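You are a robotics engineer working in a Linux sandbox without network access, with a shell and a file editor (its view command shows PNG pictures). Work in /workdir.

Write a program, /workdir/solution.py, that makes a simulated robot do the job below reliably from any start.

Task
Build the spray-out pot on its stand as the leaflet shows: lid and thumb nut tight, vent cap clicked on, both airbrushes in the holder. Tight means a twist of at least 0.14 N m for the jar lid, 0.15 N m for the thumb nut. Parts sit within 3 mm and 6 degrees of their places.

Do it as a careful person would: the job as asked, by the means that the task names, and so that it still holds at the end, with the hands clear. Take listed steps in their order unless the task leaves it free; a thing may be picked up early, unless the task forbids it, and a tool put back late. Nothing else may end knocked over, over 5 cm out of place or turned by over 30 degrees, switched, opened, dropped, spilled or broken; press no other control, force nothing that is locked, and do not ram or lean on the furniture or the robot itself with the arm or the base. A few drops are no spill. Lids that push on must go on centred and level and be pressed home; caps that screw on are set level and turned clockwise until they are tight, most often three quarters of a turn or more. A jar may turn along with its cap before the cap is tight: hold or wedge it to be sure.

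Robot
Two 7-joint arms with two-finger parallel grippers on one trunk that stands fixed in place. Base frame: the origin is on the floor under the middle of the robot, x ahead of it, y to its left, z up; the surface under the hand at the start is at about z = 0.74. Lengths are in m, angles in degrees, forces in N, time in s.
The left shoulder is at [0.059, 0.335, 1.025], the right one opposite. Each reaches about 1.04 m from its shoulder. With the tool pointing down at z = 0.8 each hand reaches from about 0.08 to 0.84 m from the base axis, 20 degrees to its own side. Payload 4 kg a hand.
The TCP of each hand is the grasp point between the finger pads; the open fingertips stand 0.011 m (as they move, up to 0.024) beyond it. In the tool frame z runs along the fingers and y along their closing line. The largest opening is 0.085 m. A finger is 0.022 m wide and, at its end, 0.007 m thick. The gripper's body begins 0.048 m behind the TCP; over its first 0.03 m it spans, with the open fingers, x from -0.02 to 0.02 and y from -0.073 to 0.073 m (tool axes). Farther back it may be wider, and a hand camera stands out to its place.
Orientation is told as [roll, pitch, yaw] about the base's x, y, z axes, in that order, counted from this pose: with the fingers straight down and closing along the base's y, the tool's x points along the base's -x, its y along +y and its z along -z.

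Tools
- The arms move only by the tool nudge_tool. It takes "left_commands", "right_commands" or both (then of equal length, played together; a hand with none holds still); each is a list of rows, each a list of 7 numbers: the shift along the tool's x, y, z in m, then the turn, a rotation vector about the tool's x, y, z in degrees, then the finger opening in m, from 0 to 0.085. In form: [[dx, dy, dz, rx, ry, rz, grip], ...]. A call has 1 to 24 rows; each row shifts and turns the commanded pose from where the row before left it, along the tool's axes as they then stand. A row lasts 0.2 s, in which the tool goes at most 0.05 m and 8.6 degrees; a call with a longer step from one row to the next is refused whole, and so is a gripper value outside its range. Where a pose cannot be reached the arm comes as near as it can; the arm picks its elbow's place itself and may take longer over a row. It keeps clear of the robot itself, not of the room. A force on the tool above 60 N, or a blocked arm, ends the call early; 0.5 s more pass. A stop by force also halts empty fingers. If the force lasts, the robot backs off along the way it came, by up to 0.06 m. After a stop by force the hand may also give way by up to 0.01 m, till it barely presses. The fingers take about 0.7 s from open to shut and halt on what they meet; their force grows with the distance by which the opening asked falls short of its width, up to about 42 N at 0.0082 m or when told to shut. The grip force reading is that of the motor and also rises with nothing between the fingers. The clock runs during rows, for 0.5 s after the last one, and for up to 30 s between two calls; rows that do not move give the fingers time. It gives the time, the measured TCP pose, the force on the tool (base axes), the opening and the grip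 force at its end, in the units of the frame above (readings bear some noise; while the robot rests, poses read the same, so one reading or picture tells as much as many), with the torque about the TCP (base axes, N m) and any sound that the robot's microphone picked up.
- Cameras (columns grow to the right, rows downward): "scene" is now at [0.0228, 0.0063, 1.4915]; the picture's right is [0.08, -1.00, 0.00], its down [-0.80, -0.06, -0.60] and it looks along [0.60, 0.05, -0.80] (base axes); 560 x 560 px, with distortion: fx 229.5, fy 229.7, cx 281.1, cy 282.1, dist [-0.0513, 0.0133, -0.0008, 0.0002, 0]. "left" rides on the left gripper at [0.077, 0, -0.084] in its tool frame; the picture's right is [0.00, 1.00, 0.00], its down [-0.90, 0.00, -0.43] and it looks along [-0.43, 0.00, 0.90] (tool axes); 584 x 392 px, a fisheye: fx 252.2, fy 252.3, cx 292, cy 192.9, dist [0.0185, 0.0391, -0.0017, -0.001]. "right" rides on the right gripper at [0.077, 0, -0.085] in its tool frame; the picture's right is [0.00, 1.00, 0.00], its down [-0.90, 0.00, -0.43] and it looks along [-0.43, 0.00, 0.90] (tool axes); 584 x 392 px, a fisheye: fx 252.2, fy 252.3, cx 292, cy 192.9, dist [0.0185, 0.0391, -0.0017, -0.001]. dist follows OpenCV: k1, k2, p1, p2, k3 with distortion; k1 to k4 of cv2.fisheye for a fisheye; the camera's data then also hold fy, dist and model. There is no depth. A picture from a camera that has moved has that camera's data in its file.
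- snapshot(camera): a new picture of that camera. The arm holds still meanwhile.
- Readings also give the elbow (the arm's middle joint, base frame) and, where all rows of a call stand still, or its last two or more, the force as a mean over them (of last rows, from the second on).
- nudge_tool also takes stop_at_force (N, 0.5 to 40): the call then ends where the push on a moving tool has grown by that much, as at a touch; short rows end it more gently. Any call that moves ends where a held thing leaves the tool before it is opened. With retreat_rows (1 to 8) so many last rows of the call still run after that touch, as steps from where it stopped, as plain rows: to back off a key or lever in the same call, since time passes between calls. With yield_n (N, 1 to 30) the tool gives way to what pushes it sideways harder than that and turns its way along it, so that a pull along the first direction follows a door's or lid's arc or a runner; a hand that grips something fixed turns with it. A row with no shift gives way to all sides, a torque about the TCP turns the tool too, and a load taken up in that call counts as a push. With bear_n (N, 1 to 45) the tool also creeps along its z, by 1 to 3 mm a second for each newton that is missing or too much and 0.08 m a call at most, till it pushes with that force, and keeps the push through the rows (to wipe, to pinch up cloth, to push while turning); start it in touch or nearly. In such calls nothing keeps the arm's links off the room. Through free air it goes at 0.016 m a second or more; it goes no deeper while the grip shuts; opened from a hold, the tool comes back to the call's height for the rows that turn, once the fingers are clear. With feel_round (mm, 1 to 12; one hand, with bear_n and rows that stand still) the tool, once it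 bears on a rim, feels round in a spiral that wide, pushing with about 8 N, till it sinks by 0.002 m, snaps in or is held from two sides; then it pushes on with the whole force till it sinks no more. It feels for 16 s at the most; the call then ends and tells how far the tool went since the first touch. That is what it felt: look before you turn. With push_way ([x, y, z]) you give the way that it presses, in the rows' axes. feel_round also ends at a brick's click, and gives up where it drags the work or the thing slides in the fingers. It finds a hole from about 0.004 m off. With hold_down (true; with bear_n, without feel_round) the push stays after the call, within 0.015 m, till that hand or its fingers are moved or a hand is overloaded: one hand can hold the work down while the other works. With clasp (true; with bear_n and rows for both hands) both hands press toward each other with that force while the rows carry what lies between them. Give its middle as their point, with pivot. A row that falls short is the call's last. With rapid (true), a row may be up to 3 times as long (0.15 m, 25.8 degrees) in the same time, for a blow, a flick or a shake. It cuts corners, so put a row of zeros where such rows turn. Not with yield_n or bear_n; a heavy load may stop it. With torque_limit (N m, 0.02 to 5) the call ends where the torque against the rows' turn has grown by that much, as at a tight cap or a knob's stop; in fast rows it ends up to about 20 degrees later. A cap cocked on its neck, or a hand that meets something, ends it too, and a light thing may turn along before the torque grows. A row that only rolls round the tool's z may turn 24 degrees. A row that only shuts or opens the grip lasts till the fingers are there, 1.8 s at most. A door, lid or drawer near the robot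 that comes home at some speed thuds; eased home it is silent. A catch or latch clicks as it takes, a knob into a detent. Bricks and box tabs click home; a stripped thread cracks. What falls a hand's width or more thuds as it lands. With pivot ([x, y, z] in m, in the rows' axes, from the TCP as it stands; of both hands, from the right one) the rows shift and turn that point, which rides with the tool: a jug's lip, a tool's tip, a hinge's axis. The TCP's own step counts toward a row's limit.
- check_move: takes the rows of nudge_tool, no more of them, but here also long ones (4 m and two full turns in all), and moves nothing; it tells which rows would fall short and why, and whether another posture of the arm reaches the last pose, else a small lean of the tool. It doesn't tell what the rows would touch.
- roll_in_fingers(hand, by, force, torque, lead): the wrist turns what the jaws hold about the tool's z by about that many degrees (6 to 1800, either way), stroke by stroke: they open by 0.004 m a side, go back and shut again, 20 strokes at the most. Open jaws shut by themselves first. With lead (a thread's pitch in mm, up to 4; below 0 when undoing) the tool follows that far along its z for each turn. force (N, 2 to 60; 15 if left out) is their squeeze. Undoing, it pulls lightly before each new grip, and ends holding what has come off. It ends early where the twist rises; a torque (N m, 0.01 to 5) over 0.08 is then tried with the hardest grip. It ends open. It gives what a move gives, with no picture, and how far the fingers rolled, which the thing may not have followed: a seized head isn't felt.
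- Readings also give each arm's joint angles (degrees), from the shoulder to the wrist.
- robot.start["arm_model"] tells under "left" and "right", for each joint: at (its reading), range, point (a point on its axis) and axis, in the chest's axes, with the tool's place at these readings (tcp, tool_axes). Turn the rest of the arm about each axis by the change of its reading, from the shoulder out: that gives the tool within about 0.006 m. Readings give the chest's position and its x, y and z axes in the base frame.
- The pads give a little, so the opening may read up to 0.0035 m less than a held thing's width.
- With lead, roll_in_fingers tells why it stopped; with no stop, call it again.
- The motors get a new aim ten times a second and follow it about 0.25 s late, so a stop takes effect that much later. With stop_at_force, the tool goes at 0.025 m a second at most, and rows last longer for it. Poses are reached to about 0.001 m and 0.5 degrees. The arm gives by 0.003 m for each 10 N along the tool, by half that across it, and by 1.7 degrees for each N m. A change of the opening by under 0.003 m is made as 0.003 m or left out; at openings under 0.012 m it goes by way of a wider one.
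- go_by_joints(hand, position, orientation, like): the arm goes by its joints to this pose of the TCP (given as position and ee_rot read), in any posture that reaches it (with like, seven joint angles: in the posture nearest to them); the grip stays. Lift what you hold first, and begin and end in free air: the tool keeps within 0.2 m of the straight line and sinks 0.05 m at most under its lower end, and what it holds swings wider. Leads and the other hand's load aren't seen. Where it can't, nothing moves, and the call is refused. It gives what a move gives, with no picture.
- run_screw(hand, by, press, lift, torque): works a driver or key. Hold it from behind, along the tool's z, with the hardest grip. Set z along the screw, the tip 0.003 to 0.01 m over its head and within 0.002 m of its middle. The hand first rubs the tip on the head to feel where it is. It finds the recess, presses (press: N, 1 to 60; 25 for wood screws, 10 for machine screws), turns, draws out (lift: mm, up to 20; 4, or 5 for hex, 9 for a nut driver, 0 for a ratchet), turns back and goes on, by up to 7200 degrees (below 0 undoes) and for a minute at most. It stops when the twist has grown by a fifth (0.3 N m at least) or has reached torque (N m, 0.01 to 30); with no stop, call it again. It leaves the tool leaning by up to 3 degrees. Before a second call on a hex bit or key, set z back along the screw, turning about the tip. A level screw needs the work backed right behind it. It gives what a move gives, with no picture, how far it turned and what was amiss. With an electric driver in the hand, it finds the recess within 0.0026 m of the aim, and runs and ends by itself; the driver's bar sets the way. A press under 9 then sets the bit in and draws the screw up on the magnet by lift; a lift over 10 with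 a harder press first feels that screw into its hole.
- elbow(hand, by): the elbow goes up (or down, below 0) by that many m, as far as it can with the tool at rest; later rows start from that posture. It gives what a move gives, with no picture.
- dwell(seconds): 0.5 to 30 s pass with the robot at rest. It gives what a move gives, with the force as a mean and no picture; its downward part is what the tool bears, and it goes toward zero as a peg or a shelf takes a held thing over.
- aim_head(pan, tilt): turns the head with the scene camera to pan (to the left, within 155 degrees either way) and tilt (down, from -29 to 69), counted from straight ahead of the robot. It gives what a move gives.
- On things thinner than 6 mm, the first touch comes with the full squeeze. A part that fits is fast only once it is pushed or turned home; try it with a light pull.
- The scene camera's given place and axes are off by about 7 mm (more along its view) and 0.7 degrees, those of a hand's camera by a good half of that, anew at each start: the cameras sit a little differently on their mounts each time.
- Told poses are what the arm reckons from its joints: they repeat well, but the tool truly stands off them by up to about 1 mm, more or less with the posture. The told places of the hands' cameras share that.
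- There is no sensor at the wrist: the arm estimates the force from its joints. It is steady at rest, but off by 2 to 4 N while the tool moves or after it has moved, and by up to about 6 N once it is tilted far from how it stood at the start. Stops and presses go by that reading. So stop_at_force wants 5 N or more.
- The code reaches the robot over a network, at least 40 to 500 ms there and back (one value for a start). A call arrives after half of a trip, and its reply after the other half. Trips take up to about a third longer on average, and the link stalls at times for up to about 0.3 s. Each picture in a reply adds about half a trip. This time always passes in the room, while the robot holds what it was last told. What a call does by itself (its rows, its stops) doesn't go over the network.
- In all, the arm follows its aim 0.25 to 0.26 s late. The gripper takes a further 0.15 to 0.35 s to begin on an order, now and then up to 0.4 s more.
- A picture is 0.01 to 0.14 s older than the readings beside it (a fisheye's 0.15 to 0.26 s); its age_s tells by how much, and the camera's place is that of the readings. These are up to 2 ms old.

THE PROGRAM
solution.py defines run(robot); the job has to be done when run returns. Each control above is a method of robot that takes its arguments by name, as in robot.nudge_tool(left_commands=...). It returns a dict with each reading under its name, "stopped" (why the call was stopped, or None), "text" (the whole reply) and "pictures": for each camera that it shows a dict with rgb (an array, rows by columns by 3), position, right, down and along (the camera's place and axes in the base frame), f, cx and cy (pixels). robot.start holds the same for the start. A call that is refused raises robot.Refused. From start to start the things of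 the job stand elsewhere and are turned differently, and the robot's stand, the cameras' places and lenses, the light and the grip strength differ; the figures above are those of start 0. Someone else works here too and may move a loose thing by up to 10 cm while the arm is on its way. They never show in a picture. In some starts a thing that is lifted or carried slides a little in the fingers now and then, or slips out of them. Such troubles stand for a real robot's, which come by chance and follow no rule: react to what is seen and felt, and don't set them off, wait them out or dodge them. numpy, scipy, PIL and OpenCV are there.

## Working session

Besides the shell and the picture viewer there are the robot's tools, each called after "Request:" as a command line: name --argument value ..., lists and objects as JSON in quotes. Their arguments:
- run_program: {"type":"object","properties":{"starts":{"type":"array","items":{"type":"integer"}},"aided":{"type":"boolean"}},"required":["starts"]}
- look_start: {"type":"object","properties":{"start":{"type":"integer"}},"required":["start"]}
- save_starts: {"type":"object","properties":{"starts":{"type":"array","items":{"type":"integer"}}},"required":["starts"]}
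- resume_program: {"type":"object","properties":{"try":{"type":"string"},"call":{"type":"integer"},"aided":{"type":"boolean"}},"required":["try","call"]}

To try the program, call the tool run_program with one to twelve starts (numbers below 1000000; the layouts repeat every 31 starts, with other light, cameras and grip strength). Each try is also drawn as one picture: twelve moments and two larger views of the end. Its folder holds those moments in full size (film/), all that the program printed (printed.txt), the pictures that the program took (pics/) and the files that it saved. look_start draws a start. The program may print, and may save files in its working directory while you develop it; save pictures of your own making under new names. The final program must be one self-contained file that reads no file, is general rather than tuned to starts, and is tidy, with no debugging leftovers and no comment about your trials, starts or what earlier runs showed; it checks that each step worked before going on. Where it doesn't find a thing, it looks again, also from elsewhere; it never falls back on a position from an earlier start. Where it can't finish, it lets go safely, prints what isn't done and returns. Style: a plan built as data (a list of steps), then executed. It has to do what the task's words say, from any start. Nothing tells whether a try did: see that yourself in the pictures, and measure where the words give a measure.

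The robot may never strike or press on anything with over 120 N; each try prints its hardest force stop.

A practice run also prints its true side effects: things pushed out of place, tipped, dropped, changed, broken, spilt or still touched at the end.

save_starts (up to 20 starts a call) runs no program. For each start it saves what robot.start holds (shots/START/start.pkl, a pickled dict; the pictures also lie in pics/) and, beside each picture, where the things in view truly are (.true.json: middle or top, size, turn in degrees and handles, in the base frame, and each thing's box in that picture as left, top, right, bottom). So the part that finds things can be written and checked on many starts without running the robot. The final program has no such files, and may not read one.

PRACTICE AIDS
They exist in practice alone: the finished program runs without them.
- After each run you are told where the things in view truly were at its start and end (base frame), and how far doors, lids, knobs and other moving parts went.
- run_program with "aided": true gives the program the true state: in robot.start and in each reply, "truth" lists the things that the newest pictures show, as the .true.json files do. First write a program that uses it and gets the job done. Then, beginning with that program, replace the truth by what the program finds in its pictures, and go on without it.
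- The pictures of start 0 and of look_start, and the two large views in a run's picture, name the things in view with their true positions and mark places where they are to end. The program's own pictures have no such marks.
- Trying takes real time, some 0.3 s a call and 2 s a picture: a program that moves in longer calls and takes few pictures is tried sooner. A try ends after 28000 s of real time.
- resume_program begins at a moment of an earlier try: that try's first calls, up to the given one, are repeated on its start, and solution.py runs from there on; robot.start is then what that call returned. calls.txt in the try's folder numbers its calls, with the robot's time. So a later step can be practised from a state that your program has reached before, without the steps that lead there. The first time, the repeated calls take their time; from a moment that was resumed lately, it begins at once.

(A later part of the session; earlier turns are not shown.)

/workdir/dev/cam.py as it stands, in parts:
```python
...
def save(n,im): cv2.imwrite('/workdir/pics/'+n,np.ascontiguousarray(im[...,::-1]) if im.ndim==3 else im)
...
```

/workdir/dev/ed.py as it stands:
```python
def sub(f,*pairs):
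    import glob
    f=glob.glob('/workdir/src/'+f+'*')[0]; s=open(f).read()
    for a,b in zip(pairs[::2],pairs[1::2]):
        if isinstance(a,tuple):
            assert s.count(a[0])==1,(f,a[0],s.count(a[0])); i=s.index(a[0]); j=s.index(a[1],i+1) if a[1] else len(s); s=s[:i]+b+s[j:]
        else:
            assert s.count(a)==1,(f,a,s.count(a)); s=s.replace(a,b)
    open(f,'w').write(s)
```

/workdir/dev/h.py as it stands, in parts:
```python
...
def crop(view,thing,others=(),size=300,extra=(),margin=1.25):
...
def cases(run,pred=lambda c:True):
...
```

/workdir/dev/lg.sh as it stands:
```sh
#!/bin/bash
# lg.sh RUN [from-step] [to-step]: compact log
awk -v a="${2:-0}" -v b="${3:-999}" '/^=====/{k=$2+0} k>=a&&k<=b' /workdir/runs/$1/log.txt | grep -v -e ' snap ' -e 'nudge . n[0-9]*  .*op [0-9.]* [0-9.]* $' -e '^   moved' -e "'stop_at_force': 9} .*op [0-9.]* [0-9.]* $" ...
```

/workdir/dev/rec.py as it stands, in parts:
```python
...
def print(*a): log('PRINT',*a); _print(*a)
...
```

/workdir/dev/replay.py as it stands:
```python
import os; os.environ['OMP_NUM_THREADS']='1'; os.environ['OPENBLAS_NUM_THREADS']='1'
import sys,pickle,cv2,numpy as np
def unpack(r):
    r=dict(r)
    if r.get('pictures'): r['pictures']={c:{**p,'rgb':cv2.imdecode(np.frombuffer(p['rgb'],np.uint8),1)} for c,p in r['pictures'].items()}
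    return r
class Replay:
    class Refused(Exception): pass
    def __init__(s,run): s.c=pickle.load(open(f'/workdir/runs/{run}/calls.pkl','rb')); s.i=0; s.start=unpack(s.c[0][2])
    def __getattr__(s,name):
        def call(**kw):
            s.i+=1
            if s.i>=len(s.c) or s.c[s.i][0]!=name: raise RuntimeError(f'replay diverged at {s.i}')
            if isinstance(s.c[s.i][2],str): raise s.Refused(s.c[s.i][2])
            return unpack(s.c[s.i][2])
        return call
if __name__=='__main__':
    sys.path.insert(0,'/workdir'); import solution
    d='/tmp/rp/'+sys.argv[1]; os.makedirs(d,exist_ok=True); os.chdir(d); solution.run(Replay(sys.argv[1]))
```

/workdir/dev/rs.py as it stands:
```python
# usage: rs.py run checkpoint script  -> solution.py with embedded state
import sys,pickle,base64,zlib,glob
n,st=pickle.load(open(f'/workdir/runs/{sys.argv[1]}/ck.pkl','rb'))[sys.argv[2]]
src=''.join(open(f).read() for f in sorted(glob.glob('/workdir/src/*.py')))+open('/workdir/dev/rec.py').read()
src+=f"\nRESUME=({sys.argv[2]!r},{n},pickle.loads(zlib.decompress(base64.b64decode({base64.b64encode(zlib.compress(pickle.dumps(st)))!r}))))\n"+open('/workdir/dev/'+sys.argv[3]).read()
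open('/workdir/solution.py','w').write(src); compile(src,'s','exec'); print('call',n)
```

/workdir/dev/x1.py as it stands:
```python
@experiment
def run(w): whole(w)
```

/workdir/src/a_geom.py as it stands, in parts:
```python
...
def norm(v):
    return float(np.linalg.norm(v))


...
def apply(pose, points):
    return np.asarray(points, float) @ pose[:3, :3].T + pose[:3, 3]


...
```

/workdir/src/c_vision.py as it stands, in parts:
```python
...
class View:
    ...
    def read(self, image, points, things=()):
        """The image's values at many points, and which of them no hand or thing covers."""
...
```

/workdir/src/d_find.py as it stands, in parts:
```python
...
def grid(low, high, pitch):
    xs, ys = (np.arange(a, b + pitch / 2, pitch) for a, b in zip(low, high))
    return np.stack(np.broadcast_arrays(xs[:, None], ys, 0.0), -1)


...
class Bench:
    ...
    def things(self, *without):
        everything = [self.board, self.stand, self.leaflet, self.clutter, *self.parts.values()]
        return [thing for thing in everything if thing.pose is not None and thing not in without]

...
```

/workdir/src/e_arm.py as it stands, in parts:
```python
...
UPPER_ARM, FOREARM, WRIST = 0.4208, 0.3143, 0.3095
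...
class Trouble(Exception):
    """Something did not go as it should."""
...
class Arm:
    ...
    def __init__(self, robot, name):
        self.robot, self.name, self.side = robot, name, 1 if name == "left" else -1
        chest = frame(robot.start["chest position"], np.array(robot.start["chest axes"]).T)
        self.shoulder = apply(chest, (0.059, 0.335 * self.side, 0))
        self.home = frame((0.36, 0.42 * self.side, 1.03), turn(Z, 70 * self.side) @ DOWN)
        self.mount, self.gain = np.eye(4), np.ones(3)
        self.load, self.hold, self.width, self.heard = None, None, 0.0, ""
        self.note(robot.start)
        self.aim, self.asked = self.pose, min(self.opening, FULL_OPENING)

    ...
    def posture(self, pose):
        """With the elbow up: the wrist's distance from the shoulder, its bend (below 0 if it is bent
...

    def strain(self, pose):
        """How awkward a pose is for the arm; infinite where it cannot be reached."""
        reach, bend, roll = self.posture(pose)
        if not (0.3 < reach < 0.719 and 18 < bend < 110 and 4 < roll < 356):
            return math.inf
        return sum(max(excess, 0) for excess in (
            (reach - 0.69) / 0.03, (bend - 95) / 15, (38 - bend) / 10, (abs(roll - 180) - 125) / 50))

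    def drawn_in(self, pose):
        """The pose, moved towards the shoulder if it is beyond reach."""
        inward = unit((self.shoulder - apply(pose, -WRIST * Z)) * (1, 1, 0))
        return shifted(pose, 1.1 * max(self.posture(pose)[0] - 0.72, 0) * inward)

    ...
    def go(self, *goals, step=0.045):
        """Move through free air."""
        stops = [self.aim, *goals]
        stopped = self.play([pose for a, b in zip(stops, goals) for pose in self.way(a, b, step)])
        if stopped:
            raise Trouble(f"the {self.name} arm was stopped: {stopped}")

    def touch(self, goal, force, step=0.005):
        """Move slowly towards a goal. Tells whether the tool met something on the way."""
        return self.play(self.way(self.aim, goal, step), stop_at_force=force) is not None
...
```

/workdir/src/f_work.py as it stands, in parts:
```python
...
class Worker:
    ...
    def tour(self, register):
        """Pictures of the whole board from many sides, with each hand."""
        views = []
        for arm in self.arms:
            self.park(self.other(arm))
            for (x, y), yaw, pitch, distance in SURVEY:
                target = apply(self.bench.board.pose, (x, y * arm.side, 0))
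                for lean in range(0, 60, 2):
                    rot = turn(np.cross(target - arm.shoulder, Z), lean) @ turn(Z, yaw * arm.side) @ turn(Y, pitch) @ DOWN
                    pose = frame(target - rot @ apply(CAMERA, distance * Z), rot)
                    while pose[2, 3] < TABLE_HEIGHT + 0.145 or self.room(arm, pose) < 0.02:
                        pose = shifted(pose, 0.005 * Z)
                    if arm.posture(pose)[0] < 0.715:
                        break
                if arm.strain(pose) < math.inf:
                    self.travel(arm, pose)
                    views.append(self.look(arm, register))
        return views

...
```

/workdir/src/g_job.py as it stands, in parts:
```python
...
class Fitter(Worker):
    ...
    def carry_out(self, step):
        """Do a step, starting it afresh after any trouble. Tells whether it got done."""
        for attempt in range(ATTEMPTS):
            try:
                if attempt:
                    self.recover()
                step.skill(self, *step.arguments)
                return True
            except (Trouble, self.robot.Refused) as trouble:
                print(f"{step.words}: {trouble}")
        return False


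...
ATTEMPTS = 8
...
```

```bash
cd /workdir && python3 - <<'EOF'
exec(open('/workdir/dev/ed.py').read())
sub('e',('    def strain(','    def drawn_in'),'''    def strain(self, pose):
        """How awkward a pose is for the arm; infinite where it cannot be reached."""
        (reach, bend, roll), wrist = self.posture(pose), apply(pose, -WRIST * Z)
        across = -self.side * wrist[1]
        if not (0.3 < reach < 0.719 and 18 < bend < 110 and 4 < roll < 356 and across < 0.24):
            return math.inf
        return sum(max(excess, 0) for excess in (
            (reach - 0.69) / 0.03, (bend - 95) / 15, (38 - bend) / 10, (abs(roll - 180) - 125) / 50, (across - 0.16) / 0.05,
            *[6 - norm(wrist - apply(failed, -WRIST * Z)) / 0.02 for failed in self.shunned]))

''','''        self.mount, self.gain = np.eye(4), np.ones(3)
''','''        self.mount, self.gain, self.shunned = np.eye(4), np.ones(3), []
''','''        if stopped:
            raise Trouble(f"the {self.name} arm was stopped: {stopped}")

    def touch''','''        if stopped:
            self.shunned.append(goals[-1])
            raise Trouble(f"the {self.name} arm was stopped: {stopped}")

    def touch''')
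sub('g','''        for attempt in range(ATTEMPTS):
''','''        for arm in self.arms:
            arm.shunned.clear()
        for attempt in range(ATTEMPTS):
''')
EOF
python3 dev/rs.py 021_start14 2 x1.py
```

```text
call 65
```

Request:
resume_program --try "021_start14" --call 65 --aided true

```text
start 14: the program ran to its end; ended at 1562 s after 637 calls; force stops 0; side effects: none; picture: runs/022_start14/film.png
truly, at the start (base frame, m): jar middle [0.706, 0.242, 0.78], turned 112.0 degrees; splash guard middle [0.429, 0.155, 0.759], turned -95.0 degrees; vent filter middle [0.681, 0.181, 0.754], turned 16.0 degrees; square post middle [0.708, -0.3, 0.8], turned -90.0 degrees; holder bar middle [0.665, -0.007, 0.754], turned -67.0 degrees; red-handled airbrush middle [0.566, -0.225, 0.78], turned -90.0 degrees; red-handled airbrush middle [0.566, -0.295, 0.78], turned -90.0 degrees; jar lid middle [0.569, 0.122, 0.763], turned -101.0 degrees; vent cap middle [0.692, 0.124, 0.756], turned 170.0 degrees; thumb nut middle [0.726, -0.262, 0.753], turned 171.0 degrees; pad box middle [0.523, 0.455, 0.754], turned -2.0 degrees; pot stand middle [0.563, -0.05, 0.765], turned -90.0 degrees; polish tin middle [0.513, 0.535, 0.753], turned -90.0 degrees; pot board middle [0.608, -0.05, 0.751], turned -90.0 degrees; lacquer bottle middle [0.548, 0.615, 0.777], turned -90.0 degrees
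truly, at the end (base frame, m): jar middle [0.564, 0.012, 0.792], turned -69.0 degrees; splash guard middle [0.564, 0.013, 0.819], turned 75.0 degrees; square post middle [0.563, -0.106, 0.812], turned -90.0 degrees; holder bar middle [0.563, -0.105, 0.851], turned -92.0 degrees; red-handled airbrush middle [0.566, -0.223, 0.78], turned -106.0 degrees; red-handled airbrush middle [0.57, -0.065, 0.873], turned -92.0 degrees; jar lid middle [0.561, 0.012, 0.833], turned -88.0 degrees; vent cap middle [0.564, 0.012, 0.853], turned 165.0 degrees; thumb nut middle [0.563, -0.105, 0.863], turned -164.0 degrees; ink middle [0.488, -0.545, 0.777], turned -90.0 degrees; pad box middle [0.523, 0.455, 0.754], turned -2.0 degrees; polish tin middle [0.513, 0.535, 0.753], turned -90.0 degrees; thinner middle [0.493, -0.615, 0.777], turned -90.0 degrees; fixative middle [0.558, -0.58, 0.777], turned -90.0 degrees; lacquer bottle middle [0.548, 0.615, 0.777], turned -90.0 degrees; brown carton right wall middle [0.363, 0.675, 0.744], turned to 2.0 degrees (shut 90.0, open 0.0)
truly, parts that move: brown carton right wall turns from 90 (shut) to 0 (open) degrees: 2 at the start, 2 to 2 on the way, 2 at the end; brown carton right bottom flap turns from 90 (shut) to 0 (open) degrees: -0 at the start, -0 to -0 on the way, -0 at the end
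set the filter into the lid: the filter is not seen where it should be
set the filter into the lid: the filter is not seen where it should be
set the first airbrush into the holder: the first airbrush is not seen where it should be
set the first airbrush into the holder: the first airbrush is not seen where it should be
set the first airbrush into the holder: the right arm was stopped: it fell short
set the first airbrush into the holder: the right arm was stopped: it fell short
set the first airbrush into the holder: the right arm was stopped: it fell short
set the first airbrush into the holder: the right arm was stopped: it fell short
set the first airbrush into the holder: the right arm was stopped: it fell short
set the first airbrush into the holder: the right arm was stopped: it fell short
FAILED set the first airbrush into the holder
free the hands: the right arm was stopped: it fell short
free the hands: the right arm was stopped: it fell short
free the hands: the right arm was stopped: it fell short
free the hands: the right arm was stopped: it fell short
free the hands: the right arm was stopped: it fell short
free the hands: the right arm was stopped: it fell short
free the hands: the right arm was stopped: it fell short
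free the hands: the right arm was stopped: it fell short
FAILED free the hands
Traceback (most recent call last):
  File "solution.py", line 1771, in run
    try: body(w); CK['end']=(REC.n,state(w))
         ~~~~^^^
  File "solution.py", line 1796, in run
    def run(w): whole(w)
                ~~~~~^^^
  File "solution.py", line 1791, in whole
    for t in T: log('END',t['name'],t['centre'],t['yaw'],t['tilt'])
                                                ~^^^^^^^
KeyError: 'yaw'
```

```bash
cd /workdir; sed -i "s/t\['centre'\],t\['yaw'\],t\['tilt'\])$/t['centre'],t.get('yaw'),t.get('tilt'))/" dev/rec.py; W=170 dev/lg.sh 022_start14 2 11 | grep -v -e "SHOWS .'twist" -e "SHOWS .'pick'.*True" -e "SHOWS .'straddle" -e "stop_at_force': 6" | sed -e 's/ F \[[^]]*\]//' -e "s/'force': 40, //" -e 's/} \[.*\] op/} op/'
```

```text
===== 2 65 t 0
CHOOSE splash guard right cost 5.7 open 0.038 take-tilt 49 give-tilt 24 tool [-4.7  2.7 56.2]
SHOWS ['insert'] splash guard True [0.72, 0.64] [563.4  11.6 839.7] tilt 0.5 yaw 120.0 err [ 0.3 -0.2 -0.2] true tilt 1 yaw -135.0
INSERTED splash guard proud 0.9
SHOWS ['check'] splash guard True [0.78, 0.64] [562.6  11.8 800. ] tilt 0.7 yaw 120.7 err [-0.2 -0.2  0.1] true tilt 0 yaw -135.0
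CHECK splash guard True [-1.  -0.1  0.4]
===== 3 90 t 190.3
CHOOSE lid left cost -0.3 open 0.079 take-tilt 0 give-tilt 0 tool [ 0.   0.  31.5]
SHOWS ['insert'] lid True [0.56, 0.6] [563.4  11.8 851.2] tilt 0.3 yaw -29.9 err [0.3 1.1 0.6] true tilt 0 yaw -120.0
INSERTED lid proud 0.9
SHOWS ['check'] lid True [0.63, 0.68] [563.6  12.7 820.4] tilt 0.3 yaw -29.2 err [ 0.6  0.9 -0.2] true tilt 0 yaw -120.0
CHECK lid True [-0.1  0.5  0.3]
===== 4 114 t 232.1
  #132 t286.6 roll_ l n0 {'by': 170, 'torque': 0.18, 'lead': 3} op 0.0712 0.2 fingers rolled: 170
TWIST lid False proud -1.0
  #139 t307.2 roll_ l n0 {'by': 170, 'torque': 0.18, 'lead': 3} op 0.0707 0.0 fingers rolled: 1
TWIST lid False proud -2.7
  #146 t328.0 roll_ l n0 {'by': 170, 'torque': 0.18, 'lead': 3} op 0.0712 0.0 fingers rolled: 1
TWIST lid False proud -4.0
  #153 t352.3 roll_ l n0 {'by': 170, 'torque': 0.18, 'lead': 3} op 0.0721 0.0 fingers rolled: 11
   JUMP lid [ 0.3 -0.9  0.2] [  0.6   0.7 -10.3] 0.6s
TWIST lid True proud -3.9
  #160 t372.6 roll_ l n0 {'by': 30, 'torque': 0.42} op 0.0716 0.0 fingers rolled: 1.0 | strok
   JUMP lid [ 0.4 -0.7 -0.1] [ 0.2  0.1 -5.3] 0.7s
TWIST lid True proud -4.0
  #167 t393.4 roll_ l n0 {'by': 20, 'torque': 0.18} op 0.0716 0.1 fingers rolled: 1.0 | stroke
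TWIST lid True proud -4.0
===== 5 174 t 402.9
  #184 t424.9 roll_ l n0 {'by': 154.00028447223167, 'torque': 0.42} op 0.0712 0.1 fingers rolle
TWIST lid False proud -4.0
===== 6 189 t 431.0
CHOOSE filter left cost 0.5 open 0.044 take-tilt 0 give-tilt 0 tool [ 0.   0.  31.4]
SHOWS ['insert'] filter False [0.09, 0.0] [562.5  13.4 861.5] tilt 0.3 yaw -29.8 err [ 0.4  0.3 -0.6] true tilt 0 yaw -19.0
PRINT set the filter into the lid: the filter is not seen where it should be
CHOOSE filter left cost 0.1 open 0.000 take-tilt 0 give-tilt 0 tool [ 0.   0.  31.4]
FIND filter True [563.8 133.7 745.4] tilt 0.0 yaw 0.5 [0.64, 0.35, 0.35] err [-0.2 -0.3 -0.7] true tilt 0 yaw 11.0 3.1s
CHOOSE filter left cost 0.6 open 0.044 take-tilt 0 give-tilt 0 tool [ 0.   0.  31.4]
SHOWS ['insert'] filter False [0.09, 0.01] [562.5  13.5 861.2] tilt 0.2 yaw -30.3 err [0.5 0.5 0.1] true tilt 0 yaw -21.0
PRINT set the filter into the lid: the filter is not seen where it should be
CHOOSE filter left cost 0.1 open 0.000 take-tilt 0 give-tilt 0 tool [ 0.   0.  31.4]
FIND filter True [562.8 135.  745.4] tilt 0.0 yaw 0.1 [0.63, 0.35, 0.35] err [-0.2  0.  -0.7] true tilt 0 yaw 10.0 2.0s
CHOOSE filter left cost 0.6 open 0.044 take-tilt 0 give-tilt 0 tool [ 0.   0.  31.4]
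SHOWS ['insert'] filter True [0.38, 0.42] [561.7  14.3 861.6] tilt 0.2 yaw 0.0 err [-0.3  0.3 -0.5] true tilt 0 yaw 10.0
  #278 t627.1 nudge l n8 {'bear_n': 10, 'feel_round': 3} op 0.0219 30.8 the left tool went since the first t
  #279 t629.5 nudge l n8 {'bear_n': 4} op 0.0219 30.5 
INSERTED filter proud -1.1
SHOWS ['check'] filter True [0.82, 0.73] [562.4  13.1 842.1] tilt 0.9 yaw 0.8 err [-0.5  0.9 -1. ] true tilt 0 yaw 10.0
CHECK filter True [-0.6  0.3 -1.5]
===== 7 285 t 635.9
CHOOSE vent cap left cost -0.3 open 0.057 take-tilt 0 give-tilt 0 tool [ 0.   0.  32.5]
SHOWS ['insert'] vent cap True [0.68, 0.68] [562.5  12.5 870.9] tilt 1.3 yaw 1.0 err [0.2 0.5 0.7] true tilt 0 yaw 165.0
INSERTED vent cap proud 0.2
SHOWS ['check'] vent cap True [0.73, 0.72] [563.2  12.7 844.3] tilt 1.0 yaw 1.5 err [0.1 0.8 0.1] true tilt 0 yaw 165.0
CHECK vent cap True [ 0.  -0.2 -0.1]
  #314 t686.5 nudge l n8 {'bear_n': 15} op 0.0121 0.0 
  #315 t689.0 nudge l n8 {'bear_n': 4} op 0.0121 0.1 
  #316 t691.5 nudge l n8 {'bear_n': 25} op 0.0124 1.7 
  #317 t693.9 nudge l n8 {'bear_n': 4} op 0.0121 0.1 
  #318 t696.4 nudge l n8 {'bear_n': 35} op 0.0128 2.4 heard: snap
  #319 t698.8 nudge l n8 {'bear_n': 4} op 0.0121 0.0 
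SHOWS ['check'] vent cap True [0.7, 0.75] [564.   12.5 843.1] tilt 1.4 yaw 1.9 err [-0.2  0.7 -0.1] true tilt 0 yaw 165.0
CHECK vent cap True [ 0.3 -0.2 -1.3]
===== 8 325 t 705.7
CHOOSE post right cost -0.3 open 0.036 take-tilt 0 give-tilt 0 tool [ 0.   0.  76.1]
SHOWS ['insert'] post True [0.51, 0.36] [ 562.8 -107.6  795.5] tilt 0.3 yaw -0.1 err [0.1 0.4 0.2] true tilt 0 yaw -90.0
INSERTED post proud 0.4
SHOWS ['check'] post True [0.49, 0.43] [ 563.4 -106.9  757.7] tilt 0.1 yaw 0.7 err [ 0.4  0.2 -0.6] true tilt 0 yaw -90.0
CHECK post True [ 0.3 -0.3 -0.5]
===== 9 350 t 753.5
CHOOSE holder bar right cost -0.0 open 0.044 take-tilt 0 give-tilt 0 tool [ 0.   0.  25.9]
SHOWS ['insert'] holder bar True [0.79, 0.76] [ 563.5 -107.1  876.1] tilt 0.2 yaw -179.3 err [ 0.6 -0.1 -1. ] true tilt 0 yaw -89.0
INSERTED holder bar proud 0.3
SHOWS ['check'] holder bar True [0.83, 0.69] [ 563.6 -107.1  842.7] tilt 0.2 yaw 180.0 err [ 0.6 -0.1 -0.4] true tilt 0 yaw -90.0
CHECK holder bar True [ 0.3 -0.2 -0. ]
===== 10 375 t 798.6
CHOOSE thumb nut right cost -0.4 open 0.047 take-tilt 0 give-tilt 0 tool [ 0.   0.  26.8]
SHOWS ['insert'] thumb nut True [0.56, 0.55] [ 563.3 -108.5  877. ] tilt 0.4 yaw 30.1 err [ 0.3 -0.6 -1. ] true tilt 0 yaw -159.0
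INSERTED thumb nut proud -0.1
SHOWS ['check'] thumb nut True [0.58, 0.49] [ 563.5 -107.   860.7] tilt 0.7 yaw 30.6 err [-0.5 -0.1 -0.3] true tilt 0 yaw -158.0
CHECK thumb nut True [ 0.4 -0.4 -0. ]
===== 11 400 t 842.0
  #411 t921.7 roll_ r n0 {'by': 900, 'torque': 0.19, 'lead': 1} op 0.0388 0.1 fingers roll
TWIST thumb nut False proud -2.7
  #419 t1000.0 roll_ r n0 {'by': 900, 'torque': 0.19, 'lead': 1} op 0.0384 0.1 fingers rolled:
TWIST thumb nut False proud -5.5
  #427 t1047.8 roll_ r n0 {'by': 900, 'torque': 0.19, 'lead': 1} op 0.0384 0.1 fingers rolle
TWIST thumb nut True proud -6.5
  #434 t1068.9 roll_ r n0 {'by': 30, 'torque': 0.42} op 0.0388 0.1 fingers rolled: 11.0 | st
TWIST thumb nut True proud -6.6
  #441 t1089.5 roll_ r n0 {'by': 20, 'torque': 0.19} op 0.0384 0.1 fingers rolled: 2.0 | st
TWIST thumb nut True proud -6.5
```

```bash
cd /workdir && awk '/^===== 12/{k=1} k' runs/022_start14/log.txt | grep -v snap | sed -e 's/ T \[[^]]*\]//' | cut -c1-330 | awk 'NR<=34 || /reach/&&c++<2'; cd dev; python3 - <<'EOF'
from h import *
IM=[]
for c,b,p,V in cases('022_start14',lambda c:c['kind']=='shows' and not c['ok']):
    IM+=[crop(v,p,b.things(),300,margin=1.7 if p.name=='filter' else 1.2) for v in V]; print([v.gain for v in V])
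C.save('o.png',C.grid(IM,4))
EOF
```

```text
===== 12 446 t 1095.1
STEP set the first airbrush into the holder
CHOOSE first airbrush right cost 1.4 open 0.034 take-tilt 4 give-tilt 10 tool [ 6.1 -0.  16.7] postures [  0.533  50.197 176.247] [  0.648  81.409 156.155] 0.1s
  #447 t1098.9 nudge l n10  [0.361, 0.4199, 1.0274] [-0.2, -0.1, 69.9] F [-1.3, 1.9, 1.5] op 0.0121 0.0 
  #448 t1100.2 nudge r n1  [0.5627, -0.1067, 0.9167] [-0.1, -0.1, 78.8] F [-0.3, 0.4, -1.7] op 0.0343 0.1 
  #449 t1103.9 nudge r n14  [0.5677, -0.2951, 0.8483] [-0.3, -3.6, 179.6] F [-0.6, 0.3, -2.1] op 0.0343 0.2 
SHOWS ['pick'] first airbrush True [0.66] [ 560.2 -292.1  780. ] tilt 6.4 yaw -11.7 err [ 0.3  0.7 -0.8] true tilt 8 yaw -102.0
  #452 t1107.2 nudge r n2  [0.5663, -0.2936, 0.8367] [-0.3, -3.6, 168.6] F [-1.4, -2.0, -1.2] op 0.0343 0.1 
  #453 t1109.7 nudge r n8 {'stop_at_force': 9} [0.5643, -0.2931, 0.7981] [-0.3, -3.7, 168.7] F [-0.8, -1.7, -1.0] op 0.0343 0.1 
  #454 t1111.1 nudge r n1  [0.5646, -0.2929, 0.7986] [-0.3, -3.6, 168.4] F [-0.9, -2.3, -0.6] op 0.0124 31.1 
  #455 t1112.8 nudge r n4  [0.5645, -0.2931, 0.8265] [-0.3, -3.6, 168.4] F [-0.4, -1.4, -3.5] op 0.0124 30.4 
  #456 t1116.5 nudge r n12  [0.5702, -0.0675, 0.932] [-0.2, -10.0, -179.4] F [1.0, -0.5, -2.8] op 0.0124 31.0 
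  #457 t1117.5 nudge r n1  [0.5697, -0.0677, 0.9213] [-0.2, -10.0, -179.4] F [0.2, -1.6, -3.2] op 0.0124 30.8 
  #460 t1124.5 nudge l n16  [0.511, 0.0402, 0.9372] [50.2, 0.0, -165.7] F [0.3, 2.2, 1.5] op 0.0121 0.1 
SHOWS ['insert'] first airbrush True [0.66, 0.62] [562.6 -67.9 903.8] tilt 1.2 yaw 0.4 err [-0.3  0.1 -0.6] true tilt 5 yaw -90.0
   moved first airbrush [-0.7  0.2 -0.3] [-0.1 -1.3 -0.1] 0.4s
  #463 t1128.2 nudge r n1  [0.5729, -0.0671, 0.9115] [0.3, -11.0, 178.2] F [-0.9, -1.1, -3.5] op 0.0124 30.9 
  #464 t1130.0 nudge r n13 {'stop_at_force': 6} [0.5734, -0.066, 0.9099] [0.3, -11.0, 178.2] F [-0.8, -0.9, -1.6] op 0.0124 31.1 stopped in row 5 (right hand): TOUCH
  #465 t1142.5 nudge r n8 {'bear_n': 10, 'feel_round': 3} [0.5739, -0.063, 0.8912] [-0.7, -12.4, 178.5] F [0.2, -1.9, 1.2] op 0.0124 30.5 the right tool went since the first touch: [0.0007, 0.0032, -0.0184] | stopped in row 8 (right hand): it sank and bears again, or is held from two sides
  #466 t1144.9 nudge r n8 {'bear_n': 4} [0.574, -0.0627, 0.891] [-0.8, -12.3, 178.6] F [0.2, -1.6, 3.3] op 0.0124 30.8 
INSERTED first airbrush proud -0.4
  #467 t1147.2 nudge r n1  [0.5739, -0.0631, 0.8912] [-0.7, -12.4, 178.5] F [0.1, -0.5, -0.7] op 0.024 0.0 
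  #468 t1149.0 nudge r n5  [0.585, -0.0638, 0.9384] [-0.7, -12.3, 178.5] F [0.0, -0.1, -2.0] op 0.024 0.1 
SHOWS ['check'] first airbrush True [0.67, 0.63] [562.8 -63.7 873.9] tilt 5.4 yaw -1.7 err [ 0.   0.1 -1.2] true tilt 4 yaw -92.0
   JUMP first airbrush [-3.5 -1.7  0.3] [-4.6 -4.8 -0.1] 0.4s
CHECK first airbrush False [-1.3  1.2 -0.3]
CHOOSE first airbrush right cost 1.2 open 0.034 take-tilt 5 give-tilt 0 tool [ 4.   0.  15.1] postures [  0.594  63.096 144.505] [  0.602  65.439 151.167] 0.1s
  #473 t1157.7 nudge l n16  [0.3592, 0.4198, 1.0309] [-0.2, 0.0, 70.2] F [-1.9, -0.6, 0.6] op 0.0121 0.1 
  #474 t1159.3 nudge r n1  [0.5848, -0.0638, 0.9377] [-0.7, -12.4, 178.5] F [-0.6, 0.3, -2.8] op 0.034 0.0 
  #475 t1160.8 nudge r n3  [0.562, -0.0588, 0.9469] [3.7, 4.1, 178.2] F [1.5, 0.7, -0.3] op 0.034 0.2 
SHOWS ['pick'] first airbrush True [0.69] [562.7 -63.4 874. ] tilt 5.2 yaw -1.8 err [-0.1  0.3 -1.1] true tilt 4 yaw -92.0
  #478 t1163.8 nudge r n1  [0.5633, -0.0598, 0.9351] [3.7, 4.0, 178.3] F [1.2, -1.2, -3.0] op 0.034 0.0 
  #479 t1167.4 nudge r n10 {'stop_at_force': 9} [0.5667, -0.0632, 0.891] [3.7, 3.9, 178.2] F [0.3, -2.6, -0.5] op 0.034 0.0 
  #480 t1168.9 nudge r n1  [0.5664, -0.0637, 0.891] [3.7, 3.7, 178.3] F [-0.1, -1.6, -1.6] op 0.0124 30.6 
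  #647 t1490.0 nudge r n3  [0.6058, -0.1124, 0.8735] [-90.1, 0.5, 178.8] F [2.2, 0.4, 2.2] op 0.0228 0.2 right hand out of reach, approached as far as the arm can: row 3 (row 3: joint 1, 6 at its end (1 is at the shoulder); short by 0.01 m and 0.0 degrees)
  #651 t1494.8 nudge r n6  [0.6057, -0.1138, 0.8741] [-89.8, 0.5, 178.4] F [2.6, 1.5, 1.6] op 0.0228 0.0 right hand out of reach, approached as far as the arm can: row 1 (row 1: joint 1, 6 at its end (1 is at the shoulder); short by 0.009 m and 0.0 degrees)
[array([1.201 , 1.0708, 0.9286]), array([1.0875, 0.9994, 0.8864])]
[array([1.2252, 1.0896, 0.9445]), array([1.1572, 1.0594, 0.9402])]
[array([0.9732, 0.9038, 0.8027]), array([1.2827, 1.1337, 0.9754])]
[array([0.9821, 0.9105, 0.8107]), array([1.2293, 1.0843, 0.94  ])]
```

View /workdir/pics/o.png

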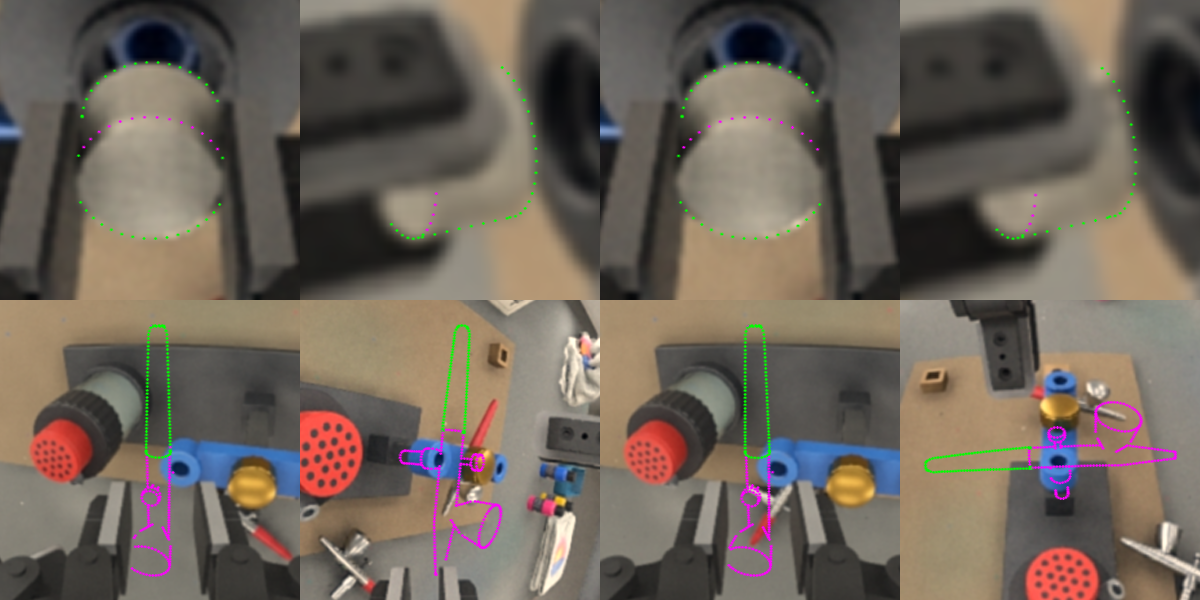

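```bash
cd /workdir && awk '/#480 /{k=1} /#651 /{k=0} k' runs/022_start14/log.txt | grep -v -e snap -e 'nudge l' | sed -e 's/ T \[[^]]*\]//' -e 's/postures//' | cut -c1-250 | awk 'NR<=16 || !/nudge r n[0-9]*  /' | cut -c1-230
```

```text
  #480 t1168.9 nudge r n1  [0.5664, -0.0637, 0.891] [3.7, 3.7, 178.3] F [-0.1, -1.6, -1.6] op 0.0124 30.6 
  #481 t1171.3 nudge r n4  [0.5663, -0.0626, 0.9186] [3.7, 3.7, 178.3] F [0.5, -1.3, -2.7] op 0.0124 30.8 
  #482 t1172.5 nudge r n1  [0.5686, -0.0646, 0.928] [0.0, 0.1, 179.1] F [0.2, -0.1, -1.8] op 0.0124 31.2 
  #483 t1173.8 nudge r n1  [0.5685, -0.0647, 0.9188] [0.0, 0.0, 179.5] F [1.0, -1.7, -1.7] op 0.0124 30.9 
SHOWS ['insert'] first airbrush True [0.69, 0.72] [564.1 -64.6 902.5] tilt 0.4 yaw -0.3 err [ 0.2  0.4 -0. ] true tilt 3 yaw -90.0
   moved first airbrush [-0.5  0.  -0.5] [0.3 0.  0.2] 0.4s
  #489 t1183.7 nudge r n1  [0.5688, -0.0669, 0.9098] [0.5, 0.0, 179.0] F [0.0, 0.3, -2.5] op 0.0121 30.7 
  #490 t1187.2 nudge r n13 {'stop_at_force': 6} [0.5695, -0.0659, 0.8905] [0.5, 0.1, 179.0] F [-0.6, -1.6, -0.8] op 0.0121 30.9 stopped in row 13 (right hand): TOUCH
INSERTED first airbrush proud 0.4
  #491 t1188.9 nudge r n1  [0.5684, -0.067, 0.8906] [0.5, 0.1, 179.0] F [-0.3, -1.8, -1.0] op 0.024 0.1 
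  #492 t1190.8 nudge r n5  [0.5687, -0.067, 0.9474] [0.5, 0.1, 179.0] F [0.2, -1.2, -1.5] op 0.024 0.2 
SHOWS ['check'] first airbrush True [0.57, 0.57] [562.5 -64.2 873.7] tilt 28.0 yaw 0.3 err [-0.3 -0.9 -1.2] true tilt 4 yaw -90.0
   JUMP first airbrush [-2.4  1.2 -0.5] [-27.6  -3.9   0.1] 0.4s
CHECK first airbrush False [-1.6  0.6 -0.5]
CHOOSE first airbrush right cost 3.4 open 0.034 take-tilt 16 give-tilt 12 tool [19.  -3.1 14.8]  [  0.636  75.933 139.319] [  0.585  58.593 164.494] 0.9s
  #498 t1202.3 nudge r n1  [0.5685, -0.0667, 0.947] [0.5, 0.1, 179.0] F [-0.1, -1.3, -1.6] op 0.034 0.0 
SHOWS ['pick'] first airbrush True [0.52] [562.5 -63.4 873.7] tilt 28.0 yaw -0.6 err [-0.3 -0.1 -1.2] true tilt 4 yaw -90.0
  #503 t1209.5 nudge r n10 {'stop_at_force': 9} [0.5806, -0.0596, 0.8891] [15.7, 4.1, 179.4] F [0.9, -1.1, -3.9] op 0.034 0.0 
SHOWS ['insert'] first airbrush True [0.6, 0.64] [564.9 -64.6 903.6] tilt 0.5 yaw -0.8 err [ 0.   0.4 -1. ] true tilt 25 yaw -91.0
   moved first airbrush [0.2 0.1 1. ] [0.1 0.1 0.1] 0.4s
  #514 t1228.7 nudge r n13 {'stop_at_force': 6} [0.5836, -0.0707, 0.9027] [-12.1, 0.4, 179.5] F [3.0, -1.8, 1.8] op 0.0116 30.6 stopped in row 6 (right hand): TOUCH
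  #515 t1235.6 nudge r n8 {'bear_n': 10, 'feel_round': 3} [0.584, -0.0649, 0.8841] [-16.4, -4.3, 178.2] F [0.6, -1.1, -0.1] op 0.0116 30.2 the right tool went since the first touch: [0.0006, 0.0055, -0.0177] | stopped in row 8 (ri
  #516 t1238.0 nudge r n8 {'bear_n': 4} [0.5844, -0.064, 0.8837] [-16.6, -4.4, 178.3] F [0.5, -1.0, 3.6] op 0.0116 30.4 
INSERTED first airbrush proud -2.6
SHOWS ['check'] first airbrush False [0.0, 0.0] [565.6 -58.8 872.1] tilt 6.5 yaw -1.6 err [135.6  47.2 120. ] true tilt 79 yaw 162.0
   moved first airbrush [0.9 0.3 0.3] [-0.4  0.4  0.1] 2.5s
PRINT set the first airbrush into the holder: the first airbrush is not seen where it should be
FIND first airbrush True [ 441.2 -102.1  750.4] tilt 80.3 yaw -134.1 [0.55, 0.46, 0.32] err [-0.   0.6 -0.5] true tilt 79 yaw 162.0 1.3s
CHOOSE first airbrush right cost 5.7 open 0.033 take-tilt 6 give-tilt 80 tool [ 32.  -18.9   3.3]  [  0.387  18.749 203.219] [ 0.545 83.95  60.174] 1.3s
CHOOSE first airbrush right cost 3.7 open 0.033 take-tilt 8 give-tilt 75 tool [ 29.4 -20.2   5.4]  [  0.459  40.937 202.662] [ 0.632 93.599 48.474] 1.7s
SHOWS ['pick'] first airbrush True [0.65] [ 440.6 -102.4  750.4] tilt 80.4 yaw -133.5 err [-0.6  0.2 -0.5] true tilt 79 yaw 162.0
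  #543 t1288.5 nudge r n6 {'stop_at_force': 9} [0.4174, -0.1278, 0.7664] [-0.3, 6.0, -133.6] F [-0.4, -1.7, -1.5] op 0.0328 0.0 
SHOWS ['insert'] first airbrush True [0.45, 0.58] [563.8 -66.3 903.3] tilt 0.3 yaw -1.6 err [ 0.9  0.5 -0.2] true tilt 1 yaw -92.0
   moved first airbrush [-0.8 -0.3 -0.1] [-0.3 -0.2 -0.8] 0.4s
  #555 t1314.7 nudge r n13 {'stop_at_force': 6} [0.5982, -0.0857, 0.8772] [80.8, 0.4, 0.1] F [2.9, 2.4, 7.0] op 0.0116 31.6 
INSERTED first airbrush proud -4.1
SHOWS ['check'] first airbrush True [0.6, 0.72] [563.3 -63.5 874.3] tilt 5.7 yaw -1.4 err [ 0.5  0.2 -0.8] true tilt 4 yaw -92.0
   JUMP first airbrush [-1.6  3.4  4. ] [-4.3 -3.9 -0.7] 0.4s
CHECK first airbrush False [-1.   1.9 -0.4]
CHOOSE first airbrush right cost 1.3 open 0.034 take-tilt 6 give-tilt 0 tool [ 4.   0.  15.1]  [  0.595  63.457 144.462] [  0.602  65.511 151.652] 0.1s
SHOWS ['pick'] first airbrush True [0.68] [562.9 -63.6 874.4] tilt 5.6 yaw -1.4 err [ 0.1  0.1 -0.7] true tilt 4 yaw -92.0
  #569 t1340.1 nudge r n10 {'stop_at_force': 9} [0.5658, -0.0626, 0.8903] [4.2, 3.6, 179.0] F [0.3, -1.4, -0.9] op 0.0343 0.0 
SHOWS ['insert'] first airbrush True [0.71, 0.75] [564.1 -64.9 903.2] tilt 0.6 yaw -0.5 err [ 0.1  0.1 -0.4] true tilt 1 yaw -91.0
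   moved first airbrush [-0.1  0.  -0. ] [0.4 0.1 0.1] 0.3s
  #580 t1359.6 nudge r n13 {'stop_at_force': 6} [0.5691, -0.067, 0.8903] [0.3, 0.0, 179.5] F [1.1, -1.6, 0.4] op 0.0121 30.5 stopped in row 13 (right hand): TOUCH
INSERTED first airbrush proud 0.6
SHOWS ['check'] first airbrush True [0.59, 0.59] [563.2 -63.  874.3] tilt 27.5 yaw -1.5 err [ 0.3  0.2 -0.7] true tilt 4 yaw -91.0
   JUMP first airbrush [-1.8  3.2 -0.3] [-27.4  -2.7  -1.8] 0.5s
CHECK first airbrush False [-1.1  1.9  0.1]
CHOOSE first airbrush right cost 3.1 open 0.034 take-tilt 16 give-tilt 12 tool [19.  -3.1 14.8]  [  0.643  77.948 139.053] [  0.585  58.612 164.475] 0.8s
SHOWS ['pick'] first airbrush True [0.53] [563.2 -63.2 874.3] tilt 27.5 yaw -1.4 err [ 0.3 -0.  -0.7] true tilt 4 yaw -91.0
  #593 t1382.7 nudge r n10 {'stop_at_force': 9} [0.5818, -0.0598, 0.8898] [15.5, 2.9, 178.6] F [0.6, 0.9, -0.4] op 0.034 0.0 
SHOWS ['insert'] first airbrush True [0.56, 0.6] [564.2 -63.9 902. ] tilt 0.4 yaw -0.9 err [ 0.3  0.  -1.4] true tilt 25 yaw -91.0
   moved first airbrush [-0.1  0.3 -0.1] [ 0.  -0.4 -0.1] 0.4s
  #604 t1400.8 nudge r n13 {'stop_at_force': 6} [0.584, -0.0709, 0.9023] [-11.9, -0.5, 179.2] F [0.0, -2.1, -3.0] op 0.0116 30.1 stopped in row 8 (right hand): TOUCH
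  #605 t1405.4 nudge r n8 {'bear_n': 10, 'feel_round': 3} [0.5844, -0.0647, 0.8847] [-14.8, -3.9, 177.9] F [-2.1, -0.2, -0.8] op 0.0116 31.0 the right tool went since the first touch: [0.0007, 0.0036, -0.0077] | stopped in row 8 (
  #606 t1407.9 nudge r n8 {'bear_n': 4} [0.5845, -0.0636, 0.8844] [-15.0, -4.0, 178.0] F [-2.6, -0.2, 3.3] op 0.0116 31.3 
INSERTED first airbrush proud -3.6
SHOWS ['check'] first airbrush False [0.0, 0.0] [564.7 -59.3 870.3] tilt 4.8 yaw -0.9 err [121.7 -19.3 116.4] true tilt 87 yaw 128.0
   moved first airbrush [ 0.2 -0.5 -0.7] [-0.1  0.2  1.2] 2.8s
PRINT set the first airbrush into the holder: the first airbrush is not seen where it should be
FIND first airbrush True [453.5 -42.8 752.1] tilt 85.9 yaw 154.6 [0.53, 0.46, 0.28] err [-0.3  1.1 -0.6] true tilt 87 yaw 128.0 1.5s
CHOOSE first airbrush right cost 2.8 open 0.033 take-tilt 7 give-tilt 90 tool [ 42.  -19.1   0. ]  [  0.486  39.484 280.476] [  0.568  92.675 242.329] 0.8s
CHOOSE first airbrush right cost 2.8 open 0.033 take-tilt 7 give-tilt 90 tool [ 42.  -19.1   0. ]  [  0.486  39.484 280.476] [  0.568  92.675 242.329] 1.9s
SHOWS ['pick'] first airbrush True [0.69] [453.6 -42.9 752.1] tilt 86.0 yaw 154.5 err [-0.2  1.  -0.6] true tilt 87 yaw 128.0
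  #633 t1462.3 nudge r n5 {'stop_at_force': 9} [0.4149, -0.0233, 0.7669] [-4.2, -5.6, -25.1] F [0.3, -1.1, -1.9] op 0.0328 0.1 
SHOWS ['insert'] first airbrush True [0.72, 0.62] [565.  -66.3 904. ] tilt 0.4 yaw -0.2 err [ 1.1  0.7 -0.6] true tilt 1 yaw -90.0
   moved first airbrush [ 0.2 -0.2  0.1] [-0.3  0.3  0.3] 0.3s
  #645 t1487.2 nudge r n13 {'stop_at_force': 6} [0.6069, -0.0869, 0.8738] [-90.1, 0.0, 178.8] F [1.8, 1.2, 3.3] op 0.0109 30.7 stopped in row 13 (right hand): TOUCH
INSERTED first airbrush proud -0.8
PRINT set the first airbrush into the holder: the right arm was stopped: it fell short
```

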